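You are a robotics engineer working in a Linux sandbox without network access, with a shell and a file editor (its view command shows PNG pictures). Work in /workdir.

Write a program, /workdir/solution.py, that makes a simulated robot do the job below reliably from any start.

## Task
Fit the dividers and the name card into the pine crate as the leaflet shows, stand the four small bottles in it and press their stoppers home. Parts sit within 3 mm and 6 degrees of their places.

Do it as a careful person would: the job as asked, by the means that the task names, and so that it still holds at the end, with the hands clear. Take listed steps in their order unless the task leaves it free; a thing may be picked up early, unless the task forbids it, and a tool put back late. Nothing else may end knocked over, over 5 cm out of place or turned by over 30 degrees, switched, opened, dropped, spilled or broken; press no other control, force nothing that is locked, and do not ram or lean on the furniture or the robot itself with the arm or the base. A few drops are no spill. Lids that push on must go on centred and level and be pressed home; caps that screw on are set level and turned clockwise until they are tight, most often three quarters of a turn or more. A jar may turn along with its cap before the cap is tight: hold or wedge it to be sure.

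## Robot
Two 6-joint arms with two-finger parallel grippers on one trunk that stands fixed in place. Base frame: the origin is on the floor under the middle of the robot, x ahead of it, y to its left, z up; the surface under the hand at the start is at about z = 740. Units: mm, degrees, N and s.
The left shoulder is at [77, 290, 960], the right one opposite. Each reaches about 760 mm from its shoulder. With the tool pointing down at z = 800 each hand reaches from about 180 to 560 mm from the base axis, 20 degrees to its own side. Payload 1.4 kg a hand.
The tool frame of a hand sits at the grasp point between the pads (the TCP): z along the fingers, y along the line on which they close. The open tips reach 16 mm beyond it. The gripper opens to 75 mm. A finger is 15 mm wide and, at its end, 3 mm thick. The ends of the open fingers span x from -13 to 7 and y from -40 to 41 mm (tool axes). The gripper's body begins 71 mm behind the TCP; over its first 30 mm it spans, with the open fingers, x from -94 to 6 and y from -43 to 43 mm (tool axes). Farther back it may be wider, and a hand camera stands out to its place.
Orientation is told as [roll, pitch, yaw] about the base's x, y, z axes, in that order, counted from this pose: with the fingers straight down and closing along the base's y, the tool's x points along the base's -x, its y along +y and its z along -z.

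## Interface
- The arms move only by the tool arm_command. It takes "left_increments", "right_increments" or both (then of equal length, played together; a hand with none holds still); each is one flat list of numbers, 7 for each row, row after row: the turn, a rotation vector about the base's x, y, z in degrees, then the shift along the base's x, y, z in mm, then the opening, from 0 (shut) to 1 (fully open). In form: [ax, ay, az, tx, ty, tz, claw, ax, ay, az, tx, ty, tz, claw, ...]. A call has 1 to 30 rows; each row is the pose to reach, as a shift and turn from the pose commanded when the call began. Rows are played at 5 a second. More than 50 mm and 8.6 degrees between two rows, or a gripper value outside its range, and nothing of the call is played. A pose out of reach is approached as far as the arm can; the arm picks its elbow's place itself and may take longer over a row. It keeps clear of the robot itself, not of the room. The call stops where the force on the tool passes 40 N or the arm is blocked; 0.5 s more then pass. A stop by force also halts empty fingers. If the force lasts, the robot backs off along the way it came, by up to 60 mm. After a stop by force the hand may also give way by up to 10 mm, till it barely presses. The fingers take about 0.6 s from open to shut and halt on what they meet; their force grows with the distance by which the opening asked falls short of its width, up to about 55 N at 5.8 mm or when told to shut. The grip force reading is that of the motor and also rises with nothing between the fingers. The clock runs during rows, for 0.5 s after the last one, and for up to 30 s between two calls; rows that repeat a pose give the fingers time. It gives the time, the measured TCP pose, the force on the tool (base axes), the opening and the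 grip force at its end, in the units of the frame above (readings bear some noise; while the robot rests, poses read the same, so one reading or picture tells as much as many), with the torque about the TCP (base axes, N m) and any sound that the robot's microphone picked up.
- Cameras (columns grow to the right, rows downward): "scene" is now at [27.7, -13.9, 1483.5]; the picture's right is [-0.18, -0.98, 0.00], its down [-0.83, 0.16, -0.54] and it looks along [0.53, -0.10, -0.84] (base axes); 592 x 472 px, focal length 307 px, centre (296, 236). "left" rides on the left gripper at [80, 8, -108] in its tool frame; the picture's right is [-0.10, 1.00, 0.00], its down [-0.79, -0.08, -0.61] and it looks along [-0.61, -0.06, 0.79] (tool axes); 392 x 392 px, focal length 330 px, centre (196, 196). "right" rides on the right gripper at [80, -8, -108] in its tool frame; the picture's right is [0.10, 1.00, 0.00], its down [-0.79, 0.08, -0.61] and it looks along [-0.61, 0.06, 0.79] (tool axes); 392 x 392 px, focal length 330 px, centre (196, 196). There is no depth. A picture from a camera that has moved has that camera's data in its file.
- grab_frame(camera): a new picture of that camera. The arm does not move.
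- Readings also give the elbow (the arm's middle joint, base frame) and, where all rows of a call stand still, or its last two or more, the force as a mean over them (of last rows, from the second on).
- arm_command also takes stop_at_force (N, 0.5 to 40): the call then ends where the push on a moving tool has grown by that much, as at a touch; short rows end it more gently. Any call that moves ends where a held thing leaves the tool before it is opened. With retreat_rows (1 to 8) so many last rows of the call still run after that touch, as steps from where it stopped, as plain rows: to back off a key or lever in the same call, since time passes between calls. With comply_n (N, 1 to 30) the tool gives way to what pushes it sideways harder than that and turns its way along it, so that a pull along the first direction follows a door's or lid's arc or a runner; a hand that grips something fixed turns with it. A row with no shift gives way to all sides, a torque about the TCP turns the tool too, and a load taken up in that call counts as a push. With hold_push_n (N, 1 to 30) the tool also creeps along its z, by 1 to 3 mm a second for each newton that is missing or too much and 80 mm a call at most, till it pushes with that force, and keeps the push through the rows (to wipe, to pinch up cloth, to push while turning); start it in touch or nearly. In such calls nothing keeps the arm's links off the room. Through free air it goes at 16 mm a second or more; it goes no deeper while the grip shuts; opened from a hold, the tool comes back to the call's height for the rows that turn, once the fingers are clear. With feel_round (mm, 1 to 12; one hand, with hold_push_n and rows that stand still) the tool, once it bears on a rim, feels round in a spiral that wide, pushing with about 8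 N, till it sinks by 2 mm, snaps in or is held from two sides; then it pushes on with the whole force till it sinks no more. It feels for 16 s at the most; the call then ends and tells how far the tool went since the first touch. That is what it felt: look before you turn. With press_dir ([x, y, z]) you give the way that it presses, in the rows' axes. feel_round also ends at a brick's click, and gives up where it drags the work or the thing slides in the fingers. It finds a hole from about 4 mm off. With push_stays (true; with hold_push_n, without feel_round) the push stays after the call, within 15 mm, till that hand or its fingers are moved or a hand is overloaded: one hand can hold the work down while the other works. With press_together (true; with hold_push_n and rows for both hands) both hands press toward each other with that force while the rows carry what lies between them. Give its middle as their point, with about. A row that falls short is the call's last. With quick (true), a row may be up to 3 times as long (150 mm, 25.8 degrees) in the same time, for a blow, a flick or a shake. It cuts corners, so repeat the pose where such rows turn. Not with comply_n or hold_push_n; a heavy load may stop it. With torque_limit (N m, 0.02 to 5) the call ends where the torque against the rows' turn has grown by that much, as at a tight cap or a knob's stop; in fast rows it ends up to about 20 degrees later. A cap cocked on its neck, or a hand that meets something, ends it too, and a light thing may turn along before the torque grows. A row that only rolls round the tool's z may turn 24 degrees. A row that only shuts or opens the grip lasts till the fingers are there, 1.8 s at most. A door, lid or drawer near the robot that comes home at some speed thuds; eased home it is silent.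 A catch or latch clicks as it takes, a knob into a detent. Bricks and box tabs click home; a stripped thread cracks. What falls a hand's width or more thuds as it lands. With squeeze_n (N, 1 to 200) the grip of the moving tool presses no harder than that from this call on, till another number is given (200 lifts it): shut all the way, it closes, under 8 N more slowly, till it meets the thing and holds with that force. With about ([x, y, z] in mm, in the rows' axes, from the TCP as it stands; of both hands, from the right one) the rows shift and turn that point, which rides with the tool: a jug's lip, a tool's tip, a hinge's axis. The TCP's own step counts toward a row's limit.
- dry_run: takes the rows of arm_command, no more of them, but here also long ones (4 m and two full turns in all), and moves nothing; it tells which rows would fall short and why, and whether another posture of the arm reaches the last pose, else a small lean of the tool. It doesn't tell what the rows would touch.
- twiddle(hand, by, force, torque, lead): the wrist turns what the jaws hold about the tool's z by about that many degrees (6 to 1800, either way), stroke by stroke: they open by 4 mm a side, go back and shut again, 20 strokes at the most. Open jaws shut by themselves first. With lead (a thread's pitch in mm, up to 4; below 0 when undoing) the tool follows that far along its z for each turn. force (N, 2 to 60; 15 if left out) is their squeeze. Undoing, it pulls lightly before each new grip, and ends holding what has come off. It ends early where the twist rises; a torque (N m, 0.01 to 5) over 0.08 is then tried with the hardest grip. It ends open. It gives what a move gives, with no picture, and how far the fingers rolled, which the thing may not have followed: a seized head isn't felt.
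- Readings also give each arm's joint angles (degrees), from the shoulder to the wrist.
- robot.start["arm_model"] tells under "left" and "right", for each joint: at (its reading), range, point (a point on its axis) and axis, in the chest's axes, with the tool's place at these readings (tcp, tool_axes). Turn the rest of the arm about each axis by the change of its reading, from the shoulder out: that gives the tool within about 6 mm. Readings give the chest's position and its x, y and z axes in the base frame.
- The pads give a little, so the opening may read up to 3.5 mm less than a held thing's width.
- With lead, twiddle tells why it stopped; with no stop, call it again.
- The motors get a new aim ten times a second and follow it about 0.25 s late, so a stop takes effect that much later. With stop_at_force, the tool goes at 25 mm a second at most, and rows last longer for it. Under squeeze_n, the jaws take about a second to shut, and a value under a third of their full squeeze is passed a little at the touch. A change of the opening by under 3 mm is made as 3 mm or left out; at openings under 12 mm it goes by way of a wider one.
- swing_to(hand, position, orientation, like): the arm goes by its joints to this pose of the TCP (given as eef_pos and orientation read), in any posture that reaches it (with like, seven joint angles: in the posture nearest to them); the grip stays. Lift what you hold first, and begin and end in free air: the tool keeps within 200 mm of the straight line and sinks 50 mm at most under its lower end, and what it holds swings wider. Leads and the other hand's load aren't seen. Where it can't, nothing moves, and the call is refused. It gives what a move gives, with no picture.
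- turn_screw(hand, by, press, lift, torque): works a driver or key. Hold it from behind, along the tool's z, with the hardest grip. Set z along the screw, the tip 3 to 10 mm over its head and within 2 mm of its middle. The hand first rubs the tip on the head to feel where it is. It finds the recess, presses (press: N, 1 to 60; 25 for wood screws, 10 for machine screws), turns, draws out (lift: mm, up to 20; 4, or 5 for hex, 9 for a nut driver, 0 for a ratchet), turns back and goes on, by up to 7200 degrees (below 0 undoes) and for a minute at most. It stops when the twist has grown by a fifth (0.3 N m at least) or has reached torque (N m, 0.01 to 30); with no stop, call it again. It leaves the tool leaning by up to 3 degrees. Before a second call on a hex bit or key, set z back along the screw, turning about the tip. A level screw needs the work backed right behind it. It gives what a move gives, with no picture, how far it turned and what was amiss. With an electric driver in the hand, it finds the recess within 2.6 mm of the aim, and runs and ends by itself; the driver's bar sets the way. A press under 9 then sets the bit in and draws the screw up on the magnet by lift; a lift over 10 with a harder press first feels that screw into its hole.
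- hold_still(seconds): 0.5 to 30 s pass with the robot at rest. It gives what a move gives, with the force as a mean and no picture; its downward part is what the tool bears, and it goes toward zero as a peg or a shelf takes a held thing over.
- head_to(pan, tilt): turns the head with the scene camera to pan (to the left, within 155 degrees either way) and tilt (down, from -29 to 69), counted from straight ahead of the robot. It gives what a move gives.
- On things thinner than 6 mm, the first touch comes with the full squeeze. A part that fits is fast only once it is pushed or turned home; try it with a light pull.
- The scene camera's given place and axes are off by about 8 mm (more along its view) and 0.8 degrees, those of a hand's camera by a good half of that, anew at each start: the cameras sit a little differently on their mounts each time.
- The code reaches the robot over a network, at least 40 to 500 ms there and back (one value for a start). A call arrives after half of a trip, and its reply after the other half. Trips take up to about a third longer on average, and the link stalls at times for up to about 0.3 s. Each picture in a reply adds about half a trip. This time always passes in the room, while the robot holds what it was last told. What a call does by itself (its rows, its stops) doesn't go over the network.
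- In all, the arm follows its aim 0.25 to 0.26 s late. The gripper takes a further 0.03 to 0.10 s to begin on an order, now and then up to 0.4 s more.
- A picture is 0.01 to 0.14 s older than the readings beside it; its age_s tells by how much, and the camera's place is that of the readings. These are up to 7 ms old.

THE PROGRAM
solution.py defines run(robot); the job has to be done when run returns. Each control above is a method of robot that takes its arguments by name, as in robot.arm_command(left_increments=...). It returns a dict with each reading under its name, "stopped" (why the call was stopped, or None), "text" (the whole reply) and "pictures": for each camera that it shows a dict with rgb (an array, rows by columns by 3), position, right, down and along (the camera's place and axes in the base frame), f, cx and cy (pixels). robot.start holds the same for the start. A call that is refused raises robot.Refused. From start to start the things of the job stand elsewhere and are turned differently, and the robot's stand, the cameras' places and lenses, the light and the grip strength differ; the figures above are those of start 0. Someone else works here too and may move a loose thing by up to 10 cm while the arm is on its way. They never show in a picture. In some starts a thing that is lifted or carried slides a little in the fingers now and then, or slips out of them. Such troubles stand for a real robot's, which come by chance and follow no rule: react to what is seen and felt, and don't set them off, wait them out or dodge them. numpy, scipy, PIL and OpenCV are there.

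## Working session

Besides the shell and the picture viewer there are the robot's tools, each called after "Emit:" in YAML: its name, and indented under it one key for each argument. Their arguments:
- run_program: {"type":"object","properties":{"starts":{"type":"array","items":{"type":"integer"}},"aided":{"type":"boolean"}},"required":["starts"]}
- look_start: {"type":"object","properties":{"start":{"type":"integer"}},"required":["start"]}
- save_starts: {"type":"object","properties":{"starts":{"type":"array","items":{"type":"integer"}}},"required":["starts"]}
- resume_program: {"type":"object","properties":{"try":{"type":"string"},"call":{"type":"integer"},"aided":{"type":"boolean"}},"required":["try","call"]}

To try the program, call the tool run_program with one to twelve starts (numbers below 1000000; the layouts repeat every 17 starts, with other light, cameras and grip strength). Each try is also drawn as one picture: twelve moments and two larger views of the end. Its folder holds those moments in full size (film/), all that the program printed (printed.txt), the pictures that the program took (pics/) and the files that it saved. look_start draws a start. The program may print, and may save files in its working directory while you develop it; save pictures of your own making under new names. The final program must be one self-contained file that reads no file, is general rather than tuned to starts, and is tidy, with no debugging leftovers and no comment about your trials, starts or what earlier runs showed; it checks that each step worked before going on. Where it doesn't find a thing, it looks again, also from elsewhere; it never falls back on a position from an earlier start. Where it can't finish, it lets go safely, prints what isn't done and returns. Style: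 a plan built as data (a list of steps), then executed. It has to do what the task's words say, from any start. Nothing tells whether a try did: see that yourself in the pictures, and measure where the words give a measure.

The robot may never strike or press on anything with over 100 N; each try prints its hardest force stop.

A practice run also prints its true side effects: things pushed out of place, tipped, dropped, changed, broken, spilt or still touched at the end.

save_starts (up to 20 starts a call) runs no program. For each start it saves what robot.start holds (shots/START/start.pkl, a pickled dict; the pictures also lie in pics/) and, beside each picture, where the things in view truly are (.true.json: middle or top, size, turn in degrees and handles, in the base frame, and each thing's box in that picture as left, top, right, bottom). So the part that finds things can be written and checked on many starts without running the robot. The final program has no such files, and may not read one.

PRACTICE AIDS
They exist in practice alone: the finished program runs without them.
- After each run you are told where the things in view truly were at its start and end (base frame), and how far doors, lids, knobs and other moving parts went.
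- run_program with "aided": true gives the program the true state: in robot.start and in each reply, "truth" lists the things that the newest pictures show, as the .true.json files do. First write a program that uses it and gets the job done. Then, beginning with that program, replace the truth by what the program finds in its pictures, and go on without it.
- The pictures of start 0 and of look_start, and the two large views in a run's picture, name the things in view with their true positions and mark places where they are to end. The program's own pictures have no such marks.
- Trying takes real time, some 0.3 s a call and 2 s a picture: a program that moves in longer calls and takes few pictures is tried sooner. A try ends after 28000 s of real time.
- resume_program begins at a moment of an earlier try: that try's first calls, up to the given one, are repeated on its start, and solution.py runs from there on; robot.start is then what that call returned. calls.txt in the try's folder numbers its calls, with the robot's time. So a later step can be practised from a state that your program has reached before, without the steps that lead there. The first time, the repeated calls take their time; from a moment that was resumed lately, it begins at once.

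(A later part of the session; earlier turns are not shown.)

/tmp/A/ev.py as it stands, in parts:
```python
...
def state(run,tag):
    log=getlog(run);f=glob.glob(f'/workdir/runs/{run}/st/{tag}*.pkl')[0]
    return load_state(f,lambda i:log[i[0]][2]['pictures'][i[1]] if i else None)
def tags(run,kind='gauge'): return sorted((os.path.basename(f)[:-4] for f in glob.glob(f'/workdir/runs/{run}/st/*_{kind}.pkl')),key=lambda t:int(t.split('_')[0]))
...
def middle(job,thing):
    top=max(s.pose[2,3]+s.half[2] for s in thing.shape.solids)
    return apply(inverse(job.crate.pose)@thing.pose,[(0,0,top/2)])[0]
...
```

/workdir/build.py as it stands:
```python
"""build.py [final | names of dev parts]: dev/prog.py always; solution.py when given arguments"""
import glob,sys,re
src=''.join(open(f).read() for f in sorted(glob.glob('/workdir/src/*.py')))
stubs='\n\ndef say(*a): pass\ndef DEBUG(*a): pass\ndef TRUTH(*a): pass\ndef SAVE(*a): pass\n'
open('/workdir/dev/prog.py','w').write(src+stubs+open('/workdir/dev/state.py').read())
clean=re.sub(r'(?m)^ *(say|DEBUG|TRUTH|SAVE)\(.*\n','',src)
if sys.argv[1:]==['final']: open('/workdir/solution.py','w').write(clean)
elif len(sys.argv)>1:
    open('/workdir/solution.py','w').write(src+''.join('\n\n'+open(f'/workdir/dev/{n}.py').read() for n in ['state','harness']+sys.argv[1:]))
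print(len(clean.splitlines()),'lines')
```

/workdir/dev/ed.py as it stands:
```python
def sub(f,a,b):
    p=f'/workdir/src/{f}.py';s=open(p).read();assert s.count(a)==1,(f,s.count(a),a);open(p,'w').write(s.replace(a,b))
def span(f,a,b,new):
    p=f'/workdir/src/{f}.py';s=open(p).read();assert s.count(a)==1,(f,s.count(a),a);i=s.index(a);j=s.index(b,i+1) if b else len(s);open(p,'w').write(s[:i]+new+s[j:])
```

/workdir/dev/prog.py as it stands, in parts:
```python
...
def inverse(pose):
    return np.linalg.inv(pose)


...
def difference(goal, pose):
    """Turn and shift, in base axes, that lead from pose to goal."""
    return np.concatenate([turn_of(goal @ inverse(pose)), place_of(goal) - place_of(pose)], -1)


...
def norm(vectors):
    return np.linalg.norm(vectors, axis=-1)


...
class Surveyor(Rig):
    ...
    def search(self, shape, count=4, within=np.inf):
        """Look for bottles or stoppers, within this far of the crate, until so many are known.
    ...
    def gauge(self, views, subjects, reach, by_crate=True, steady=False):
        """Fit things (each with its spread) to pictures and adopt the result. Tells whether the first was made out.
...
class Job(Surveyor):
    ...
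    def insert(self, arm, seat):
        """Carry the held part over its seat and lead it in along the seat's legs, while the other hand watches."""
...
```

```bash
cd /workdir; cat src/b_shapes.py
```

```text
# ------------------------------------------------------------------------------ shapes

X, Y, Z = np.eye(3)
RED, GREEN, DARK, ANY = range(4)
TONES = np.array([[3.0, -3.0, 0.0], [-3.0, 3.0, 0.0], [-0.6, -0.6, -0.6], [0.0, 0.0, 0.0]])

Edge = namedtuple("Edge", "points along face other crease tone")
Outline = namedtuple("Outline", "points along outward rim tone")


def straight(start, end, face, other, crease=False, tone=RED, pitch=5.0):
    """Samples of the edge between two faces. A crease also shows where both faces are seen."""
    start, end = np.array(start, float), np.array(end, float)
    count = max(2, int(norm(end - start) / pitch))
    points = start + np.linspace(0.06, 0.94, count)[:, None] * (end - start)
    return Edge(points, *(np.array([v] * count) for v in (unit(end - start), face, other, crease, tone)))


def ring(radius, z, axial, radial=1, slope=0.0, crease=False, tone=ANY, count=36):
    """Samples of the circular edge between a cylinder and an end face, which may slope."""
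    out = spin("z", np.arange(count) * 360 / count)[:, :3, 0]
    return Edge(out * radius + z * Z, np.cross(Z, out), out * radial, unit(axial * Z + slope * out),
                *(np.array([v] * count) for v in (crease, tone)))


def box_edges(solid, **style):
    edges = []
    for along, a, b in ((X, Y, Z), (Y, Z, X), (Z, X, Y)):
        for face, other in itertools.product((a, -a), (b, -b)):
            middle = place_of(solid.pose) + (face + other) * solid.half
            edges.append(straight(middle - along * solid.half, middle + along * solid.half, face, other, **style))
    return edges


class Shape:
    """A rigid part: solids for clearances, edges and turned flanks for fitting it to pictures."""

    def __init__(self, solids, edges=(), flanks=(), balls=None, opaque=None):
        self.solids, self.opaque = solids, opaque or solids
        self.edges = Edge(*map(np.concatenate, zip(*edges))) if edges else None
        self.flanks = np.array([(*(np.add(low, np.subtract(high, low) * t)), *unit(np.subtract(high, low)), tone)
                                for low, high, count, tone in flanks for t in np.linspace(0, 1, count)])
        self.balls = balls
        self.height = max(s.pose[2, 3] + s.half[2] for s in solids)

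    def outline(self, eye):
        """The edges that may show from the eye, in the part's own frame."""
        edges = self.edges
        ray = unit(eye - edges.points)
        a, b = dot(edges.face, ray), dot(edges.other, ray)
        rim = (a > 0) != (b > 0)
        shown = rim | (edges.crease & (np.minimum(a, b) > 0.03))
        parts = [(edges.points[shown], edges.along[shown], (edges.face + edges.other)[shown],
                  rim[shown], np.where(rim, edges.tone, ANY)[shown])]
        if len(self.flanks):
            r, z, dr, dz, tone = self.flanks.T
            cosine = (r + dr * (eye[2] - z) / dz) / max(norm(eye[:2]), 1e-3)
            shown = abs(cosine) < 0.9
            for side in (1, -1):
                angle = np.arctan2(eye[1], eye[0]) + side * np.arccos(np.clip(cosine, -1, 1))
                out = np.c_[np.cos(angle), np.sin(angle), 0 * angle]
                parts.append([v[shown] for v in (out * r[:, None] + np.outer(z, Z), out * dr[:, None] + np.outer(dz, Z),
                                                 out, shown, tone.astype(int))])
        return Outline(*map(np.concatenate, zip(*parts)))


CRATE_OUT, CRATE_IN, RIM_Z, FLOOR_Z = (65.5, 74.5), (57.6, 66.8), 69.3, 8.0
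POCKET_X, POCKET_FLOOR_Z, POCKET_TOP_Z = -70.7, 45.0, 58.0
CELL = (30.1, 34.6)
DIVIDER_HEIGHT, BOTTLE_HEIGHT, COLLAR_RADIUS = 74.0, 190.0, 13.35
CORK_RADIUS, CORK_LENGTH, CAP_RADIUS, STOPPER_HEIGHT = 8.9, 19.0, 14.4, 31.0


def crate_shape():
    (ox, oy), (ix, iy), top = CRATE_OUT, CRATE_IN, RIM_Z
    solids = [box(-ix, ix, -iy, iy, 0, FLOOR_Z), box(-75.5, -ox, -36, 36, 41.5, POCKET_TOP_Z)]
    edges = []
    for s in (1, -1):
        solids += [box(s * ix, s * ox, -oy, oy, 0, top), box(-ox, ox, s * iy, s * oy, 0, top)]
        edges += [straight((s * ox, -oy, top), (s * ox, oy, top), s * X, Z),
                  straight((-ox, s * oy, top), (ox, s * oy, top), s * Y, Z),
                  straight((s * ix, -iy, top), (s * ix, iy, top), -s * X, Z, crease=True, tone=ANY),
                  straight((-ix, s * iy, top), (ix, s * iy, top), -s * Y, Z, crease=True, tone=ANY),
                  straight((s * ox, -30, 0), (s * ox, 30, 0), s * X, -Z),
                  straight((-25, s * oy, 0), (25, s * oy, 0), s * Y, -Z)]
        edges += [straight((s * ox, t * oy, 12), (s * ox, t * oy, top), s * X, t * Y) for t in (1, -1)]
    return Shape(solids, edges)


def plate_shape(length, thickness, height):
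    """A plate standing along y, with its origin in the middle of its lower edge."""
    solid = box(-thickness / 2, thickness / 2, -length / 2, length / 2, 0, height)
    balls = [(0, y, z, 4) for y in np.linspace(3 - length / 2, length / 2 - 3, 9) for z in np.linspace(4, height - 4, 4)]
    return Shape([solid], box_edges(solid, crease=True, pitch=4.0), balls=np.array(balls))


def bottle_shape():
    """Origin in the middle of the base. The pink filling and the collar are what shows."""
    solids = [cylinder(25.5, 0, 108), cylinder(22, 108, 120), cylinder(17.5, 120, 133),
              cylinder(12.3, 133, 168), cylinder(COLLAR_RADIUS, 168, BOTTLE_HEIGHT)]
    edges = [ring(COLLAR_RADIUS, BOTTLE_HEIGHT, 1, crease=True), ring(9.4, BOTTLE_HEIGHT, 1, -1),
             ring(COLLAR_RADIUS, 168, -1), ring(9.7, 152.1, 1, tone=RED, count=20),
             ring(23, 105, 1, slope=2.5, tone=RED), ring(23, 4, -1, tone=RED)]
    flanks = [((23.1, 7), (23.1, 22), 7, RED), ((23.1, 78), (23.1, 100), 10, RED), ((22.65, 107), (10.75, 137), 12, RED),
              ((9.8, 141), (9.8, 150), 4, RED), ((COLLAR_RADIUS, 170), (COLLAR_RADIUS, 188), 7, ANY)]
    balls = [(0, 0, z, 26) for z in (26, 48, 70, 92, 108)] + [(0, 0, 135, 18), (0, 0, 158, 14), (0, 0, 178, 16)]
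    balls += [(*19.5 * spin("z", a)[:2, 0], 6, 6) for a in range(0, 360, 45)]
    return Shape(solids, edges, flanks, np.array(balls), opaque=[cylinder(21, 8, 100)])


def stopper_shape():
    """Origin in the middle of the cork's end."""
    solids = [cylinder(CORK_RADIUS, 0, CORK_LENGTH), cylinder(CAP_RADIUS, CORK_LENGTH, STOPPER_HEIGHT)]
    edges = [ring(CAP_RADIUS - 0.3, STOPPER_HEIGHT, 1, crease=True, tone=DARK), ring(CAP_RADIUS, CORK_LENGTH, -1, tone=DARK),
             ring(CORK_RADIUS - 1.8, 0, -1, tone=RED, count=20)]
    flanks = [((CAP_RADIUS, CORK_LENGTH + 2), (CAP_RADIUS, STOPPER_HEIGHT - 2), 5, DARK),
              ((CORK_RADIUS, 3), (CORK_RADIUS, CORK_LENGTH - 2), 6, RED)]
    return Shape(solids, edges, flanks, np.array([(0, 0, 9, 9.5), (0, 0, 24, 15.5)]))


class Fingers:
    """The outline of the two fingers as their own camera sees them, in the tool frame."""

    opaque = []
    CORNERS = np.array([[-52.1, 2.34, -36.9], [-26.0, 0.59, -7.6], [-17.5, 0.05, 1.85], [-4.95, 0.0, 15.5],
                        [5.1, 0.12, 16.0], [5.95, 2.63, 16.0], [6.1, 7.5, -11.7], [6.4, 22.45, -48.0]])

    def __init__(self, opening):
        self.sides = [(self.CORNERS + opening / 2 * Y) * (1, s, 1) for s in (1, -1)]

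    def outline(self, eye):
        points, along, outward = [], [], []
        for sign, corners in zip((1, -1), self.sides):
            for start, end, count in zip(corners, corners[1:], (14, 6, 6, 2, 2, 12, 14)):
                points += [start + (end - start) * (k + 0.5) / count for k in range(count)]
                along += [unit(end - start)] * count
                outward += [sign * np.cross(end - start, start - eye)] * count
        count = len(points)
        return Outline(np.array(points), np.array(along), np.array(outward), np.ones(count, bool), np.full(count, DARK))


CRATE, BOTTLE, STOPPER = crate_shape(), bottle_shape(), stopper_shape()
NAMES = {BOTTLE: "bottle", STOPPER: "stopper"}  # the round parts, which may stand anywhere
LONG_DIVIDER = plate_shape(132, 5, DIVIDER_HEIGHT)
SHORT_DIVIDER = plate_shape(114, 5, DIVIDER_HEIGHT)
CARD = plate_shape(64, 3, 52)
FOUR_BOTTLES = Shape([box(-56, 56, -60, 60, 0, 115), box(-44, 44, -48, 48, 0, BOTTLE_HEIGHT + 12)])
BOARD_SOLID = box(-160, 160, -400, 400, TABLE_Z - BOARD_Z, 0)
BOARD = Shape([BOARD_SOLID], box_edges(BOARD_SOLID, tone=GREEN, pitch=12.0))


class Thing:
    """A part and where it is thought to be; doubt is how far off that may be."""

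    def __init__(self, name, shape, pose, doubt=0.0):
        self.name, self.shape, self.pose, self.doubt = name, shape, pose, doubt
        self.seat = self.grasp = None  # the name of the seat that it is in or over, and how it was last gripped
        self.origin, self.moves, self.snapped = pose, 0, False  # origin: where it last stood loose

    @property
    def middle(self):
        return apply(self.pose, [(0, 0, self.shape.height / 2)])[0]

    def solids(self, pose=None, grown=0.0):
        pose = self.pose if pose is None else pose
        return [Solid(pose @ s.pose, s.half + grown, s.round) for s in self.shape.solids]
```

View /workdir/runs/027_start139/dbg/044.jpg

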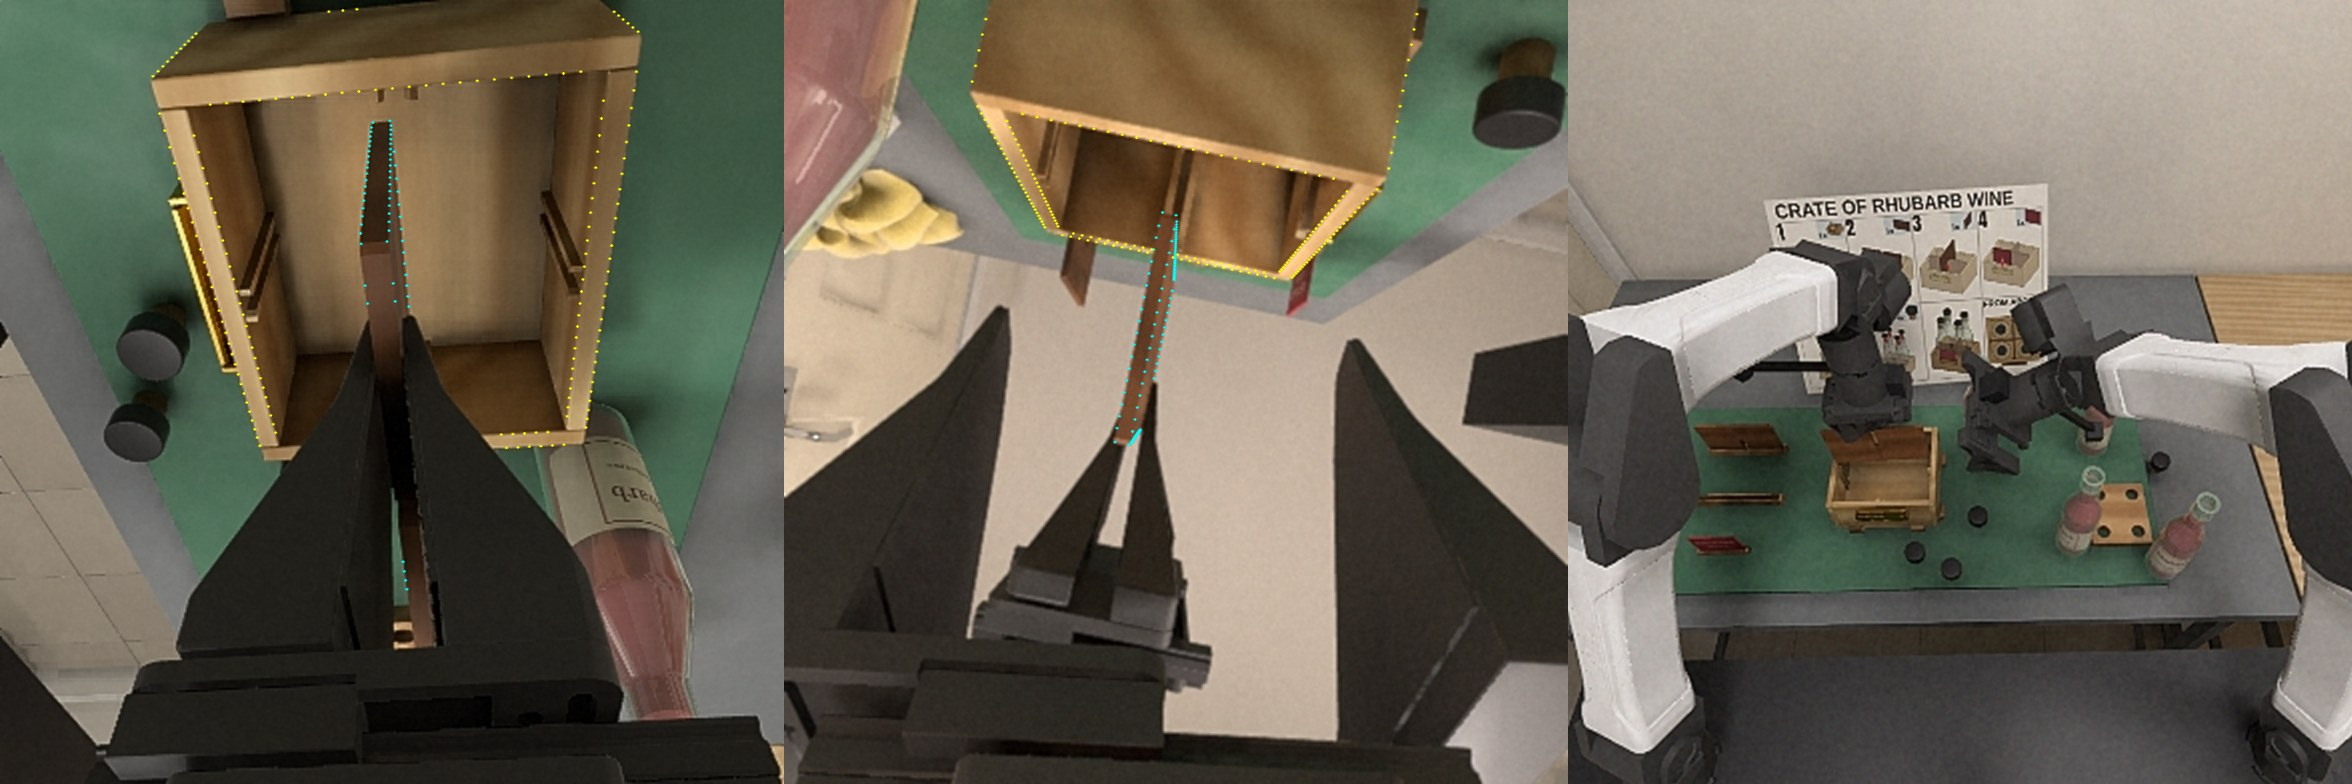

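```bash
cd /workdir; cat src/f_rig.py; for r in runs/025_start14[0-5]; do grep "gauge \['bottle'.*crate" $r/say.txt | grep -o "n \[\[[^]]*\]" | awk -F, '{gsub(/\]/,"",$3); if ($3>0) a++; n++} END {print a, n}'; done
```

```text
# ---------------------------------------------------------------------- moving, looking

FRICTION = np.array([0.28, 0.5, 0.5, 0.42, 0.42, 0.35])  # degrees by which each joint may trail its command
FADING = np.array([2.1, -1.85, 1.6, -1.35, 1.1, -0.9, 0.7, -0.5, 0.3, 0])
PARKED = np.array([55.0, 0, -10, 80, 0, 0])
BOTTLE_WEIGHT, BOTTLE_BALANCE = 3.55, (0, 0, 70)
FULL_SQUEEZE, LIGHT_SQUEEZE = 200, 12


class Rig:
    """The robot's motions and pictures."""

    def __init__(self, robot):
        self.robot = robot
        self.arms = [Arm(side, robot.start) for side in ("left", "right")]
        self.room = Room(self.arms)
        self.head_error = np.eye(4)
        self.heard = ""

    def command(self, control, **arguments):
        try:
            reply = getattr(self.robot, control)(**arguments)
        except self.robot.Refused as refusal:
            raise Trouble(f"{control} was refused: {refusal}")
        if "left_eef_pos" in reply:
            for arm in self.arms:
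                arm.read(reply)
        self.heard += str(reply.get("heard") or "")
        return reply

    def play(self, arm, angles, **options):
        """Command the arm through these postures, one a row."""
        rows, last = [], arm.aim
        for pose in joint_frames(arm.base, np.clip(np.atleast_2d(angles), *(LIMITS + [[0.1], [-0.1]])))[6]:
            step = difference(pose, last)
            rows += list(between(last, pose, int(max(norm(step[:3]) / 8, norm(step[3:]) / 45)) + 1))
            last = pose
        for chunk in np.array_split(np.array(rows), (len(rows) - 1) // 30 + 1):
            increments = np.c_[difference(chunk, arm.aim), np.full(len(chunk), arm.claw)]
            reply = self.command("arm_command", **{arm.side + "_increments": increments.ravel().tolist()}, **options)
            arm.aim = chunk[-1]
            hindrance = reply["stopped"] or next((reply[key] for key in reply if "out of reach" in key), None)
            if hindrance:
                arm.aim, arm.goal = joint_frames(arm.base, self.lead(arm, arm.angles))[6], arm.angles
                arm.stops += 1
                raise Trouble(f"the {arm.side} arm was stopped: {hindrance}")

    def lead(self, arm, angles):
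        """The command at which the arm, with its load, comes to rest at these angles."""
        return angles - arm.weight * yielding(arm, angles, apply(arm.grip, [BOTTLE_BALANCE])[0]) if arm.weight else angles

    def follow(self, arm, path, pitch=34.0):
        rows = []
        for a, b in zip(path, path[1:]):
            rows += [*along_path(a, b, pitch), b]
        self.play(arm, self.lead(arm, np.array(rows + [path[-1]])))
        arm.goal, arm.trim = path[-1], np.zeros(3)

    def travel(self, arm, goal, *onward):
        """Take the arm to a posture by a free way. The other arm makes room if it must, also for the onward postures."""
        if joint_room(goal) < 0:
            raise Trouble(f"out of the {arm.side} arm's reach")
        other, postures = self.room.other(arm), np.array([goal, *onward])
        crowded = self.room.spacing(arm, *arm.balls(postures[joint_room(postures) >= 0], arm.opening)).min() < 15
        path = None if crowded and not self.parked(other) else self.room.route(arm, goal)
        if path is None and not self.parked(other):
            self.park(other)
            path = self.room.route(arm, goal)
        if path is None:
            raise Trouble(f"no free way for the {arm.side} arm")
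        self.follow(arm, path)

    def parked(self, arm):
        return sweep(arm.angles, PARKED * (arm.sign, 1, 1, 1, 1, 1)) < 40

    def park(self, arm):
        if not self.parked(arm):
            path = self.room.route(arm, PARKED * (arm.sign, 1, 1, 1, 1, 1))
            if path is None:
                raise Trouble(f"no free way out for the {arm.side} arm")
            self.follow(arm, path)
        if arm.stops and not arm.held:
            self.glide(arm, [arm.tool()], calm=1)
            arm.aim, arm.goal, arm.stops = arm.reading, arm.angles, 0

    def glide(self, arm, tools, pitch=8.0, shake=0.0, calm=0.0, pivot=(0, 0, 0)):
        """Move the tool along straight lines through these poses, pitch mm a row.

        A dither frees the joints from their friction: shake is its strength on the way, and calm
        that with which it begins to fade at the end. It leaves the pivot (tool frame) nearly still.
        """
        last, rows = arm.tool(arm.goal), []
        for tool in tools:
            step = difference(tool, last)
            rows += list(between(last, tool, int(max(norm(step[3:]), 4 * norm(step[:3])) / pitch) + 1))
            last = tool
        angles, goal = arm.solve(shift(*arm.trim) @ rows), arm.solve(last)
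        if joint_room(np.r_[angles, [goal]]).min() < -1:
            raise Trouble(f"out of the {arm.side} arm's reach")
        fading = FADING[abs(FADING) <= 2.1 * calm]
        dither = np.r_[-1.6 * shake * (-1.0) ** np.arange(len(angles))[::-1] * np.sign(fading[0] + 1e-9), fading]
        angles = np.r_[angles, [angles[-1]] * len(fading)]
        self.play(arm, self.lead(arm, angles) + np.outer(dither, quiet_dither(arm, angles[-1], pivot)))
        arm.goal = goal

    def settle(self, arm, tool, pivot=(0, 0, 0), within=0.9, shake=0.0):
        """Bring the tool to this pose in free air, trimming the command until the pivot rests there."""
        for _ in range(4):
            self.glide(arm, [tool], pitch=5, shake=shake, calm=1, pivot=pivot)
            lag = self.lag(arm, pivot)
            arm.trim = np.clip(arm.trim - 0.5 * lag, -5, 5)
            if norm(lag * (1, 1, 0.3)) < within:
                return

    def lag(self, arm, point=(0, 0, 0)):
        """How far a point of the hand is from where it was sent."""
        return (apply(arm.tool(), [point]) - apply(arm.tool(arm.goal), [point]))[0]

    def set_fingers(self, arm, opening, rows=4, squeeze=FULL_SQUEEZE):
        if (arm.claw, arm.squeeze) != (opening / WIDEST, squeeze):
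            arm.claw, arm.squeeze = opening / WIDEST, squeeze
            self.play(arm, [joint_angles(arm.base, arm.aim)] * rows, squeeze_n=squeeze)

    def view(self, arm):
        """A new picture from a hand's camera."""
        picture = self.command("grab_frame", camera=arm.side)["pictures"][arm.side]
        other = self.room.other(arm)
        view = View(picture, arm.tool() @ arm.mount, other.balls(other.angles, other.opening), arm)
        view.mask_fingers()
        return view

    def overview(self):
        """A new picture from the head's camera."""
        picture = self.command("grab_frame", camera="scene")["pictures"]["scene"]
        centres, radii = map(np.concatenate, zip(*(arm.balls(arm.angles, arm.opening) for arm in self.arms)))
        return View(picture, camera_pose(picture) @ self.head_error, (centres, radii + 8))


def yielding(arm, angles, point):
    """Degrees by which the joints give way to one newton that pulls down on a point of the hand."""
    return weight_torques(joint_frames(arm.base, angles), [(6, point, 1.0)]) / STIFFNESS


def quiet_dither(arm, angles, pivot):
    """The pattern of joint steps, each as large as its friction, that moves the pivot least."""
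    patterns = np.array(list(itertools.product((1,), *[(1, -1)] * 5))) * FRICTION
    points = apply(joint_frames(arm.base, np.r_[[angles], angles + patterns])[6], [pivot])[:, 0]
    return patterns[np.argmin(norm(points[1:] - points[0]))]
 18
 27
 22
 24
 23
 23
```

```bash
cd /workdir; cat src/e1_room.py; grep -n "def hide" -B25 -A22 src/a_geometry.py; cat dev/ev.py
```

```text
# -------------------------------------------------------------------- room and routing

RACKS = [("long divider", LONG_DIVIDER, (-20, 230)), ("short divider", SHORT_DIVIDER, (70, 230)), ("name card", CARD, (-100, 230))]
STOPPER_BLOCK = box(-108, -11, -384, -300, 0, 18)
TRUNK = [box(-250, 120, -150, 150, 300, 1600), box(-250, 168, -435, 435, 300, 855)]  # the head's post, the arms' platform


class Room:
    """What stands where, and how the arms get round it."""

    def __init__(self, arms):
        self.arms = arms
        self.board = shift(480, 80, BOARD_Z)
        self.things = []
        self.random = np.random.default_rng(0)

    def other(self, arm):
        return next(a for a in self.arms if a is not arm)

    def fixtures(self):
        """The table, the board with its racks and block, the leaflet behind it, and the trunk."""
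        on_board = [BOARD_SOLID, STOPPER_BLOCK, box(215, 600, -300, 170, -20, 270), box(330, 600, -1500, 1500, -20, 1000),
                    box(-215, 600, -1500, 1500, -200, TABLE_Z - BOARD_Z)]
        for _, shape, (x, y) in RACKS:
            half = shape.solids[0].half + 4
            on_board.append(box(x - half[0], x + half[0], y - half[1], y + half[1], 0, 14))
        return [Solid(self.board @ s.pose, s.half, s.round) for s in on_board] + TRUNK

    def solids(self, without=(), grown=False):
        """The solids of all things that stand on their own."""
        held = [arm.held for arm in self.arms]
        return [s for thing in self.things if thing not in without and thing not in held
                for s in thing.solids(grown=thing.doubt * grown)]

    def ground(self, points):
        """Height of the surface on which a thing at each point stands."""
        on_board = (abs(apply(inverse(self.board), points)[:, :2]) < BOARD_SOLID.half[:2] + 4).all(1)
        return np.where(on_board, BOARD_Z, TABLE_Z)

    def clearance(self, arm, angles, opening=None, without=(), load=None, alone=False):
        """For each posture, how far the arm and its load (shape, pose in the tool frame) keep from everything."""
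        angles = np.atleast_2d(angles)
        result = np.full(len(angles), -100.0)
        possible = np.flatnonzero(joint_room(angles) >= 0)
        solids = Solids(self.fixtures() + self.solids(without, grown=True))
        for chunk in np.array_split(possible, len(possible) // 64 + 1) if len(possible) else []:
            centres, radii = arm.balls(angles[chunk], arm.opening if opening is None else opening)
            if load:
                shape, grip = load
                centres = np.concatenate([centres, apply(arm.tool(angles[chunk]) @ grip, shape.balls[:, :3])], 1)
                radii = np.r_[radii, shape.balls[:, 3]]
            gaps = (solids.distance(centres[:, FOREARM:]) - radii[FOREARM:]).min(1)
            own = norm(centres[:, HAND:, None] - centres[:, None, :FOREARM + 4]) - radii[HAND:, None] - radii[:FOREARM + 4]
            gaps[own.min((1, 2)) < 8] = -50
            result[chunk] = gaps if alone else np.minimum(gaps, self.spacing(arm, centres, radii))
        return result

    def spacing(self, arm, centres, radii):
        """For each set of balls, the gap to the other arm beyond what the robot itself insists on."""
        other_centres, other_radii = self.other(arm).space()
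        big = other_radii > 10
        return (norm(centres[:, :, None] - other_centres[big]) - radii[:, None] - other_radii[big]).min((1, 2)) - 30

    def route(self, arm, goal):
        """Postures that lead the arm, with what it holds, to the goal; None if there is no way."""
        load = arm.held and (arm.held.shape, arm.grip)
        ends = np.clip(np.array([arm.angles, goal]), *LIMITS)
        end_gaps = self.clearance(arm, ends, load=load)
        upright = bool(load) and arm.held.shape is BOTTLE
        leans = [lean_of(tool @ arm.grip) for tool in arm.tool(ends)] if upright else [180]

        def height(angles):
            centres, radii = arm.balls(angles, arm.opening)
            return (centres[..., 2] - radii).min(-1)

        def allowed(angles, margin, level):
            away = sweep(angles[:, None], ends)
            needed = np.minimum(margin + arm.doubt, (end_gaps - 1 + 0.15 * away).min(1))
            good = self.clearance(arm, angles, load=load) >= needed
            good &= height(angles) >= np.minimum(level, (height(ends) - 2 + 0.3 * away).min(1))
            if upright:
                good &= (arm.tool(angles) @ arm.grip)[:, 2, 2] >= np.cos(np.radians(max(leans) + 12)) - (max(leans) > 80)
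            return good

        aloft = 0 if load else BOARD_Z + BOTTLE_HEIGHT + 20  # an empty hand stays above whatever may have been moved
        for margin, level, count in ((40, aloft, 150), (22, aloft, 300), (22, 0, 300), (12, 0, 600), *[(6, 0, 150), (6, 0, 900)] * 3):
            stops = self._stops(arm, ends, count, upright)
            nodes = np.r_[ends, stops[allowed(stops, margin, level)]]
            path = shortest_path(nodes, lambda angles: allowed(angles, margin, level).all())
            if path is not None:
                return path
        return None

    def _stops(self, arm, ends, count, upright):
        """Random postures through which a route may lead."""
        random, tools = self.random, arm.tool(ends)
        share = random.uniform(-0.2, 1.2, count).clip(0, 1)
        middle = ends[0] + share[:, None] * (ends[1] - ends[0])
        nearest = tools[(share > 0.5).astype(int)]
        strays = random.normal(0, 1, (count, 3)) + UP * random.uniform(0, 1.2, (count, 1))
        places = place_of(arm.tool(middle)) + strays * random.uniform(10, 110 + count / 10, (count, 1))
        poses = spin("z", middle[:, 0] - ends[(share > 0.5).astype(int), 0] + random.normal(0, 20, count)) @ nearest
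        poses = poses @ spin("y", random.normal(0, 4 if upright else 20, count))
        poses[:, :3, 3] = places
        backs = [tool @ shift(z=-d) for tool in tools for d in (30, 70, 120)]
        ups = [shift(z=d) @ tool for tool in tools for d in (30, 70, 120, 200)]
        stops = arm.solve(np.r_[poses, backs, ups])
        if not upright:
            stops = np.r_[stops, middle[::3] + random.normal(0, 16, middle[::3].shape)]
        return stops[joint_room(stops) > 1]

    def viewpoints(self, arm, target, distances, without=(), count=5000):
        """Free postures from which the arm's camera faces the target's points, and the share of them that it sees."""
        random, middle = self.random, target.mean(0)
        bearing = np.degrees(np.arctan2(*(middle - place_of(arm.base))[1::-1]))
        tools = (spin("z", bearing + random.uniform(-100, 100, count)) @ spin("y", random.uniform(-50, 30, count))
                 @ spin("x", random.normal(0, 12, count)) @ FINGERS_DOWN)
        ray = unit(np.c_[random.uniform(-0.1, 0.1, count), random.uniform(-0.35, -0.05, count), np.ones(count)])
        aimed = apply(arm.mount, ray * random.uniform(*distances, (count, 1)))
        tools[:, :3, 3] = middle - np.einsum("nij,nj->ni", tools[:, :3, :3], aimed)
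        angles = arm.solve(tools)
        angles = angles[joint_room(angles) > 4][:400]
        angles = angles[self.clearance(arm, angles, WIDEST) > 22 + arm.doubt]
        other = self.other(arm)
        balls, solids = other.balls(other.angles, other.opening), Solids(self.solids(without))
        return angles, np.array([(in_frame(camera, target) & in_sight(place_of(camera), target, solids, balls)).mean()
                                 for camera in arm.tool(angles) @ arm.mount])


def in_frame(camera, points):
    """Which points a hand's camera has in its picture, beside or between its open fingers."""
    x, y, depth = apply(inverse(camera), points).T
    return (abs(x) < 0.56 * depth) & (y > -0.56 * depth) & (y < np.where(abs(x) > 0.17 * depth, -0.12, 0.36) * depth)


def along_path(a, b, pitch):
    count = int(sweep(a, b) / pitch) + 1
    return a + (b - a) * (np.arange(1, count + 1) / count)[:, None]


def shortest_path(nodes, allowed):
    """A short way from node 0 to node 1. Legs are checked only when a way would use them; the more fail, the shorter they get."""
    lengths = sweep(nodes[:, None], nodes)
    checked, blocked = np.zeros((2, *lengths.shape), bool)
    for failures in range(150):
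        costs = ~blocked * (60 + lengths * (1 + lengths * failures ** 2 / 60000))
        previous = dijkstra(costs, indices=0, return_predecessors=True)[1]
        if previous[1] < 0:
            return None
        way = [1]
        while way[0] != 0:
            way.insert(0, previous[way[0]])
        for a, b in zip(way, way[1:]):
            if not checked[a, b]:
                checked[a, b] = checked[b, a] = True
                samples = along_path(nodes[a], nodes[b], 14)
                if not (allowed(samples[2::5] if len(samples) > 5 else samples) and allowed(samples)):
                    blocked[a, b] = blocked[b, a] = True
                    break
        else:
            return nodes[way]
    return None
121-    low, high = np.array([x0, y0, z0], float), np.array([x1, y1, z1], float)
122-    return Solid(shift(*(low + high) / 2), abs(high - low) / 2, False)
123-
124-
125-def cylinder(radius, z0, z1):
126-    return Solid(shift(z=(z0 + z1) / 2), np.array([radius, radius, (z1 - z0) / 2]), True)
127-
128-
129-class Solids:
130-    """Boxes and cylinders, for distances and for lines of sight."""
131-
132-    def __init__(self, solids):
133-        self.inward = inverse(np.array([s.pose for s in solids]).reshape(-1, 4, 4))
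134-        self.half = np.array([s.half for s in solids]).reshape(-1, 1, 3)
135-        self.round = np.array([s.round for s in solids], bool)
136-
137-    def distance(self, points):
138-        """Distance of each point from the nearest solid, below zero inside it."""
139-        local = apply(self.inward, points.reshape(-1, 3))
140-        beyond = abs(local) - self.half
141-        beyond[self.round, :, 0] = norm(local[self.round, :, :2]) - self.half[self.round, :, 0]
142-        beyond[self.round, :, 1] = -1e3
143-        distance = norm(np.maximum(beyond, 0)) + np.minimum(beyond.max(-1), 0)
144-        return distance.min(0, initial=1e3).reshape(points.shape[:-1])
145-
146:    def hide(self, eye, points):
147-        """Which points lie behind a solid, seen from the eye."""
148-        half = self.half - 0.6
149-        start = apply(self.inward, eye[None])
150-        ray = apply(self.inward, points) - start + 1e-7
151-        ends = np.array([(-half - start) / ray, (half - start) / ray])
152-        enter, leave = ends.min(0), ends.max(0)
153-        a, b = dot(ray[..., :2], ray[..., :2]), dot(ray[..., :2], start[..., :2])
154-        root = b * b - a * (dot(start[..., :2], start[..., :2]) - half[..., 0] ** 2)
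155-        reach = np.sign(root) * np.sqrt(abs(root))
156-        enter[self.round, :, 0] = ((-b - reach) / a)[self.round]
157-        leave[self.round, :, 0] = ((-b + reach) / a)[self.round]
158-        enter, leave = enter.max(-1), leave.min(-1)
159-        return ((enter < leave) & (enter < 1) & (leave > 0)).any(0)
"""offline re-run of saved gauge calls, against the truth"""
from off import *
import prog,os,re
_c={}
def getlog(run):
    if _c.get('run')!=run: _c.update(run=run,log=log_of(run))
    return _c['log']
def base_of(run):
    return int(os.path.basename(sorted(glob.glob(f'/workdir/runs/{run}/st/*_step.pkl'))[0])[:3]) if getlog(run)[0][2].get('time_s',0)>1 else 0
def state(run,tag):
    log=getlog(run);f=glob.glob(f'/workdir/runs/{run}/st/{tag}*.pkl')[0]
    return load_state(f,lambda i:log[i[0]][2]['pictures'][i[1]] if i else None)
def tags(run,kind='gauge'): return sorted((os.path.basename(f)[:-4] for f in glob.glob(f'/workdir/runs/{run}/st/*_{kind}.pkl')),key=lambda t:int(t.split('_')[0]))
def origin(run):
    if _c.get('o',(None,))[0]!=run:
        _c['o']=(run,next(np.array(t['centre'])+(5,0,-35) for n,k,o in getlog(run) for t in o.get('truth') or [] if 'bottle crate' in t['name']))
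    return _c['o'][1]
def truth_at(run,n):
    log=getlog(run);T=[];n-=base_of(run)
    while log[n][0]=='grab_frame': T+=[t for t in log[n][2]['truth'] if 'centre' in t];n-=1
    return T
def middle(job,thing):
    top=max(s.pose[2,3]+s.half[2] for s in thing.shape.solids)
    return apply(inverse(job.crate.pose)@thing.pose,[(0,0,top/2)])[0]
def error(run,n,job,thing):
    key={'bottle':'wine bottle'}.get(thing.name,thing.name);m=middle(job,thing);o=origin(run)
    T=[t for t in truth_at(run,n) if key in t['name']]
    if not T: return None,None
    t=min(T,key=lambda t:norm(t['centre']-o-m))
    return (m-(t['centre']-o),t) if norm(t['centre']-o-m)<25 else (None,None)
if __name__=='__main__':
  for run in sys.argv[2:]:
    line='';last=None
    for tag in tags(run):
        job,views,subjects,reach,hands=state(run,tag);n=int(tag.split('_')[0]);th=list(subjects)[0]
        if not hands or not re.search(sys.argv[1],th.name): continue
        if last is not None and n-last>15 and th in [a.held for a in job.arms]: line+='\n'
        last=n;ok=job.gauge(views,subjects,reach,hands);e,t=error(run,n,job,th)
        line+=f' {n}'+('' if ok else '!')+(':?' if e is None else ':(%.1f %.1f %.1f)'%tuple(e))+('' if e is None or th.name!='stopper' or th in [a.held for a in job.arms] else 'z%d'%t['centre'][2])
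    print(run,'\n'+line)
```

```bash
cd /workdir; grep -n "fixtures()" src/*.py | cut -c1-170; cat > /tmp/e.py <<'EOF'
import sys; sys.path.insert(0,'/workdir/dev')
from ed import *
sub('a_geometry','''"""Which points lie behind a solid, seen from the eye."""''','''"""Which points lie behind a solid, seen from the eye. One that holds the eye hides nothing."""''')
sub('a_geometry','(enter < 1) & (leave > 0)','(enter < 1) & (enter > 0)')
EOF
python3 /tmp/e.py; python3 build.py; cd dev; cat > t71.py <<'EOF'
from ev import *
prog.SAVE=prog.DEBUG=prog.TRUTH=lambda *a:None
ims=[]
for run in sys.argv[2:]:
  for tag in tags(run):
    res=[]
    for head in (0,1):
        job,views,subj,reach,by,steady=state(run,tag);th=list(subj)[0]
        if not by or views[-1].arm or not re.search(sys.argv[1],th.name): break
        msgs=[];prog.say=lambda *a:msgs.append(a)
        ok=job.gauge(views if head else views[:-1],subj,reach,by,steady)
        res.append((ok,inverse(job.crate.pose)@th.pose,msgs[-1],middle(job,th)))
    if len(res)==2:
        print(run[-3:],tag[:3],th.name[:6],'held' if th in [a.held for a in job.arms] else 'free',res[0][3].round(1),'d',(res[1][3]-res[0][3]).round(1),difference(res[1][1],res[0][1])[:3].round(1),res[1][2][4][0],res[1][2][4][-1],np.round(res[0][2][6][0],2),np.round(res[1][2][6][0],2))
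EOF
OMP_NUM_THREADS=1 python3 t71.py . 027_start139
```

```text
src/e1_room.py:47:        solids = Solids(self.fixtures() + self.solids(without, grown=True))
src/h_survey.py:206:            return Term(view, thing.shape, lambda x: (camera(view, x), pose(thing, x)), screens + self.room.fixtures())
src/i_job.py:334:        grip = cast_about(views, arm.held.shape, arm.tool(), guesses, (1, 6, 1, 6, 2, 6), self.room.solids() + self.room.fixtures())
2196 lines
139 044 long d held [ -1.8  -0.7 125.3] d [ 0.  -0.   0.3] [ 0.3  0.  -0. ] [58, 92, 65] [150, 188, 102] 0.9 0.88
139 049 long d held [ -0.2  -0.9 111.2] d [-0.  -0.1 -0. ] [ 0.  0. -0.] [60, 89, 60] [156, 186, 98] 0.96 0.92
139 053 long d held [  0.2  -0.8 110.9] d [-0.  -0.1 -0.1] [-0.  0. -0.] [60, 91, 62] [155, 186, 99] 0.96 0.93
139 061 long d free [ 0.2  0.7 44.2] d [-0.  -1.   0.1] [-0.2  0.   0. ] [95, 51, 38] [149, 186, 102] 0.89 0.81
139 076 short  held [ -2.1   0.1 133.5] d [ 0.   0.1 -0. ] [-0.  0. -0.] [41, 91, 47] [96, 122, 94] 0.75 0.76
139 081 short  held [ -1.4  -1.2 123.1] d [ 0.  0. -0.] [-0. -0. -0.] [42, 100, 50] [99, 112, 98] 0.81 0.8
139 085 short  held [ -0.    0.7 125. ] d [ 0.  0. -0.] [-0. -0. -0.] [41, 97, 56] [93, 116, 99] 0.79 0.82
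139 096 short  free [-2.9  0.1 44.7] d [ 0. -0. -0.] [-0.  0. -0.] [64, 77, 34] [115, 163, 88] 0.88 0.84
139 102 short  free [ 1.   0.  44.6] d [ 0. -0.  0.] [-0.  0. -0.] [84, 91, 27] [180, 174, 102] 0.86 0.83
139 120 name c held [-72.1  -1.4 110.7] d [0.1 0.2 0.4] [0.1 0.  0. ] [36, 38, 25] [82, 205, 45] 0.88 0.89
139 124 name c held [-71.9  -1.3 100. ] d [0.  0.1 0.2] [ 0.1 -0.   0. ] [37, 35, 22] [76, 202, 32] 0.85 0.86
139 128 name c held [-72.3  -0.2  99.3] d [0.  0.1 0.2] [ 0. -0.  0.] [37, 38, 24] [77, 201, 33] 0.9 0.91
139 133 name c held [-70.5  -0.6  89.4] d [-0.  -0.  -0.1] [0. 0. 0.] [33, 37, 21] [68, 194, 31] 0.82 0.83
139 141 name c free [-68.2  -4.6  85.3] d [ -2.3   4.8 -15.3] [25.2  2.7  0.1] [32, 30, 14] [76, 193, 47] 0.65 0.79
139 184 bottle held [ 30.5  34.4 191.2] d [ 0.1 -0.5  0.1] [ 0.2  0.  -0. ] [103, 72, 87] [0, 160, 116] 0.89 0.86
139 191 bottle held [ 31.6  35.2 182. ] d [ 0.1 -0.1  0.1] [-0.  0. -0.] [101, 80, 78] [0, 155, 117] 0.87 0.85
139 201 bottle held [ 29.4  34.5 107.8] d [ 0.1 -0.3  0.2] [-0.  0.  0.] [102, 52, 42] [3, 146, 115] 0.68 0.69
139 211 bottle free [ 30.4  33.9 103. ] d [ 0.3 -0.8  0.1] [0.  0.1 0. ] [97, 103, 104] [136, 149, 119] 0.67 0.7
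139 228 bottle held [ 31.4 -37.4 188.3] d [-0.6  3.4 -0.2] [0.6 0.1 0. ] [96, 105, 72] [0, 126, 101] 0.79 0.75
139 235 bottle held [ 31.9 -34.5 180.6] d [-0.3  2.5 -0.8] [-0.6 -0.1 -0. ] [100, 100, 75] [0, 125, 101] 0.78 0.81
139 239 bottle held [ 30.7 -33.5 182.1] d [ 0.1 -0.3  0.1] [-0. -0. -0.] [99, 100, 51] [0, 126, 100] 0.78 0.74
139 247 bottle held [ 30.6 -34.7 110.3] d [-0.1  0.4  0. ] [-0.   0.1  0.1] [104, 90, 36] [14, 125, 105] 0.84 0.8
139 257 bottle free [ 31.5 -32.7 102.9] d [0.1 0.1 0. ] [ 0.  0. -0.] [113, 120, 110] [153, 127, 102] 0.71 0.74
139 280 bottle free [ 31.3 -33.8 102.9] d [ 0. -0. -0.] [0. 0. 0.] [121, 121, 0] [127, 126, 2] 0.81 0.81
139 297 bottle held [-33.5  30.4 193.4] d [-0.  -1.3  0.5] [-0.2  0.   0. ] [71, 101, 45] [0, 114, 78] 0.74 0.76
139 302 bottle held [-31.6  35.  181.5] d [ 0.1 -0.4  0.1] [-0.1 -0.   0. ] [70, 108, 38] [0, 107, 76] 0.79 0.79
139 310 bottle held [-30.9  33.9 108.5] d [ 2.5 -2.4 -0.9] [-0.2  0.1  0. ] [73, 71, 3] [0, 109, 70] 0.7 0.71
139 314 bottle held [-28.1  31.7 108.3] d [-0.   0.1 -0. ] [-0.  0. -0.] [76, 76, 6] [7, 110, 70] 0.75 0.76
139 320 bottle held [-30.2  35.1 109.2] d [ 0. -0.  0.] [-0. -0.  0.] [76, 74, 1] [6, 105, 70] 0.79 0.78
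139 330 bottle free [-30.4  36.4 102.9] d [ 0.1 -0.2  0. ] [-0.  0.  0.] [98, 115, 95] [100, 101, 83] 0.75 0.73
139 353 bottle free [-29.1  33.3 103. ] d [ 0.1 -0.   0. ] [ 0.  0. -0.] [133, 118, 111] [107, 108, 84] 0.84 0.83
139 376 bottle free [-30.8  34.6 102.9] d [ 0.1 -0.1  0. ] [-0.   0.1  0. ] [136, 123, 99] [96, 101, 82] 0.86 0.82
139 393 bottle held [-34.2 -40.6 192. ] d [-0.5  2.7  0. ] [0.1 0.1 0. ] [81, 72, 11] [0, 107, 66] 0.83 0.75
139 400 bottle held [-33.6 -33.2 181.8] d [-0.1  0.1 -0. ] [ 0.  0. -0.] [81, 82, 12] [0, 104, 66] 0.8 0.78
139 404 bottle held [-31.9 -33.6 181.3] d [-0.1  0.4 -0.1] [0. 0. 0.] [79, 85, 21] [0, 104, 69] 0.8 0.81
139 411 bottle held [-29.4 -33.5 108.8] d [ 0.2 -0.3  0.1] [-0.1 -0.1  0.1] [72, 82, 5] [8, 99, 43] 0.76 0.74
139 421 bottle free [-30.9 -36.  102.9] d [0.2 0.3 0. ] [-0.  -0.1  0. ] [119, 104, 111] [79, 97, 70] 0.75 0.76
139 444 bottle free [-29.3 -35.4 102.9] d [-0.1  0.1  0. ] [-0.  0.  0.] [115, 113, 113] [92, 101, 70] 0.77 0.77
139 482 bottle free [ 31.2  33.1 102.9] d [ 0.1 -0.1 -0. ] [0. 0. 0.] [65, 95, 25] [93, 95, 81] 0.78 0.77
139 506 bottle free [ 29.7  34.2 103. ] d [0.7 0.8 0. ] [0. 0. 0.] [79, 0, 67] [96, 0, 92] 0.92 0.86
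139 623 bottle free [-29.3 -35.7 102.9] d [-0. -0. -0.] [-0. -0.  0.] [113, 97, 72] [79, 106, 69] 0.77 0.75
```

```bash
cd /workdir; grep -n "^\[1[3-5][0-9] " runs/027_start139/say.txt | cut -c1-200; cd dev; (OMP_NUM_THREADS=1 python3 t71.py bottle 025_start138 025_start141 025_start142 025_start143 025_start144 > /tmp/a.txt &); OMP_NUM_THREADS=1 python3 t71.py bottle 025_start145 025_start146 025_start147 025_start148 025_start149 > /tmp/b.txt; sleep 15; wc -l /tmp/a.txt /tmp/b.txt
```

```text
65:[133 337s] gauge ['name card', 'crate'] calm n [[33, 35, 0], [68, 194, 0]] sup [0.82 0.94] x [[0.0, -0.0, -0.1, 0.2, -0.1, -0.0], [0.0, 0.0, 0.0, -0.2, -0.1, 0.1], [0.0, 0.0, 0.0, 0.0, 0.0, 0.0], [
66:[133 337s] aim [[0.1, -0.5, 0.3], [0.1, -0.5, 0.6]] lag [ 0.06 -0.68  0.33] trim [-0.05  0.56  0.14]
67:[134 342s] pass lag [-0.29 -0.54 -0.19] (0, 0)
68:[135 345s] land lag [-0.46 -0.69  0.53]
69:[135 345s] release lag [-0.46 -0.69  0.53]
70:[141 351s] askew 48 53 [-25.3  -2.1   0.    3.8 -15.2  17.3]
71:[141 351s] gauge ['name card', 'crate']  n [[32, 30, 0], [76, 193, 0]] sup [0.78 0.91] x [[0.1, -0.2, 0.1, -0.9, 1.6, 0.1], [0.0, 0.1, 0.1, 0.4, 0.2, -0.3], [0.0, 0.0, 0.0, 0.0, 0.0, 0.0], [-0.1, 0
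72:[141 351s] ===== have all stoppers within reach
73:[141 351s] plan stopper [320.  92. 764.] 0 right tilt 20 0 lean 0 score 30 (array([430., -74., 749.]), 0)
74:[145 371s] gauge ['stopper']  n [[55]] sup [0.83] x [[0.1, -0.1, 0.0, 0.4, 0.3, 0.4]]
75:[147 376s] gauge ['stopper']  n [[55, 49]] sup [0.78] x [[-0.0, -0.0, -0.0, 0.6, -0.2, 0.2], [-0.2, -0.0, -0.0, 1.0, -0.1, -0.1]]
76:[149 383s] closed 27.5 lag [ 0.72 -0.01  0.47] off [-0.15  0.16 -0.16  0.83  0.44  0.21]
77:[150 387s] lifted 27.5 [-0.76 -0.32 -1.81]
78:[151 387s] gauge ['stopper']  n [[35]] sup [0.95] x [[0.2, -0.5, -0.1, -0.3, -0.1, -1.0]]
79:[154 400s] gauge ['stopper']  n [[34]] sup [0.92] x [[-0.1, 0.3, 0.1, 0.0, -0.1, -0.1]]
80:[156 407s] down lag [-0.48 -1.03  0.13]
81:[157 410s] down lag [-0.   -0.47  0.35]
82:[158 413s] down lag [0.71 0.21 2.44]
83:[159 415s] down lag [0.98 0.08 5.46]
84:[159 415s] release lag [0.98 0.08 5.46]
  122 /tmp/a.txt
  124 /tmp/b.txt
  246 total
```

```bash
cd /workdir/dev; cat t69.py; cat /tmp/a.txt /tmp/b.txt | python3 -c "
import sys,re,numpy as np
rows=[]
for l in sys.stdin:
    g=re.findall(r'\[([^]]*)\]',l);d=np.array(g[1].split(),float)
    rows.append((l.split()[3],np.linalg.norm(d[:2]),l))
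for k in ('held','free'):
    v=np.array([r[1] for r in rows if r[0]==k]);print(k,len(v),np.percentile(v,[50,90,97,100]).round(1))
for r in rows:
    if r[1]>1.5: print(r[2].strip())
"
```

```text
from ev import *
prog.SAVE=prog.DEBUG=prog.TRUTH=lambda *a:None
for run in sys.argv[1:]:
  out=[]
  for tag in tags(run):
    job,views,subj,reach,by,steady=state(run,tag);th=list(subj)[0]
    if th.shape in NAMES or steady or not by: continue
    msgs=[];prog.say=lambda *a:msgs.append(a)
    ok=job.gauge(views,subj,reach,by,steady);a=msgs[0]
    out.append(f"{tag[:3]}{'h' if any(x.held for x in job.arms) else 's'}:{a[1]}/{a[2]}"+(f"({lean_of(th.pose):.0f})" if a[2]>1.2*a[1] else ''))
  print(run,' '.join(out))
held 171 [0.2 1.1 2.  3.5]
free 75 [0.2 0.4 0.7 1. ]
141 307 bottle held [-33.  -34.6 193. ] d [-2.1  2.5  0.5] [-0.1  0.1 -0. ] [88, 94, 83] [84, 0, 76] 0.77 0.74
143 223 bottle held [ 31.1 -39.6 191.9] d [-0.9  1.3  1. ] [ 0.   0.2 -0. ] [76, 84, 81] [129, 0, 110] 0.88 0.9
144 262 bottle held [-33.   33.9 188.4] d [-0.5 -2.1  0.8] [ 0.6 -0.2 -0. ] [80, 81, 89] [0, 103, 74] 0.86 0.87
144 346 bottle held [-33.  -36.5 190.8] d [-0.8  2.4  0.8] [0.1 0.  0. ] [83, 60, 48] [99, 0, 77] 0.73 0.72
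145 277 bottle held [-33.9  34.3 193.6] d [-1.  -1.6 -1.2] [ 0.5  0.1 -0. ] [80, 86, 85] [108, 0, 75] 0.88 0.89
146 198 bottle held [ 29.7  35.  195.3] d [-1.4 -1.8  0.4] [-0.   0.7  0. ] [82, 90, 76] [0, 137, 123] 0.77 0.81
146 279 bottle held [ 30.5 -34.1 110.5] d [-1.6  0.5 -0.2] [-0.7  0.7  0.1] [60, 86, 22] [116, 20, 107] 0.74 0.69
147 184 bottle held [ 28.3  33.3 191.6] d [-0.2 -1.7  0.3] [0.2 0.2 0. ] [97, 101, 91] [6, 146, 117] 0.79 0.82
147 233 bottle held [ 32.3 -37.6 188.2] d [-0.7  3.4 -0.1] [ 0.1  0.1 -0. ] [90, 122, 67] [0, 154, 104] 0.8 0.81
148 246 bottle held [-34.4  33.8 188.8] d [ 0.3 -1.6  0.3] [ 0.6  0.3 -0. ] [86, 92, 62] [0, 121, 85] 0.86 0.83
148 316 bottle held [-33.9 -33.3 193.1] d [-0.8  1.4  0.6] [-0.3 -0.   0. ] [81, 80, 48] [105, 0, 73] 0.71 0.7
149 162 bottle held [ 30.8  34.2 187.1] d [-1.3 -1.5  0.3] [-0.5  0.5  0.1] [83, 79, 84] [0, 153, 112] 0.73 0.81
```

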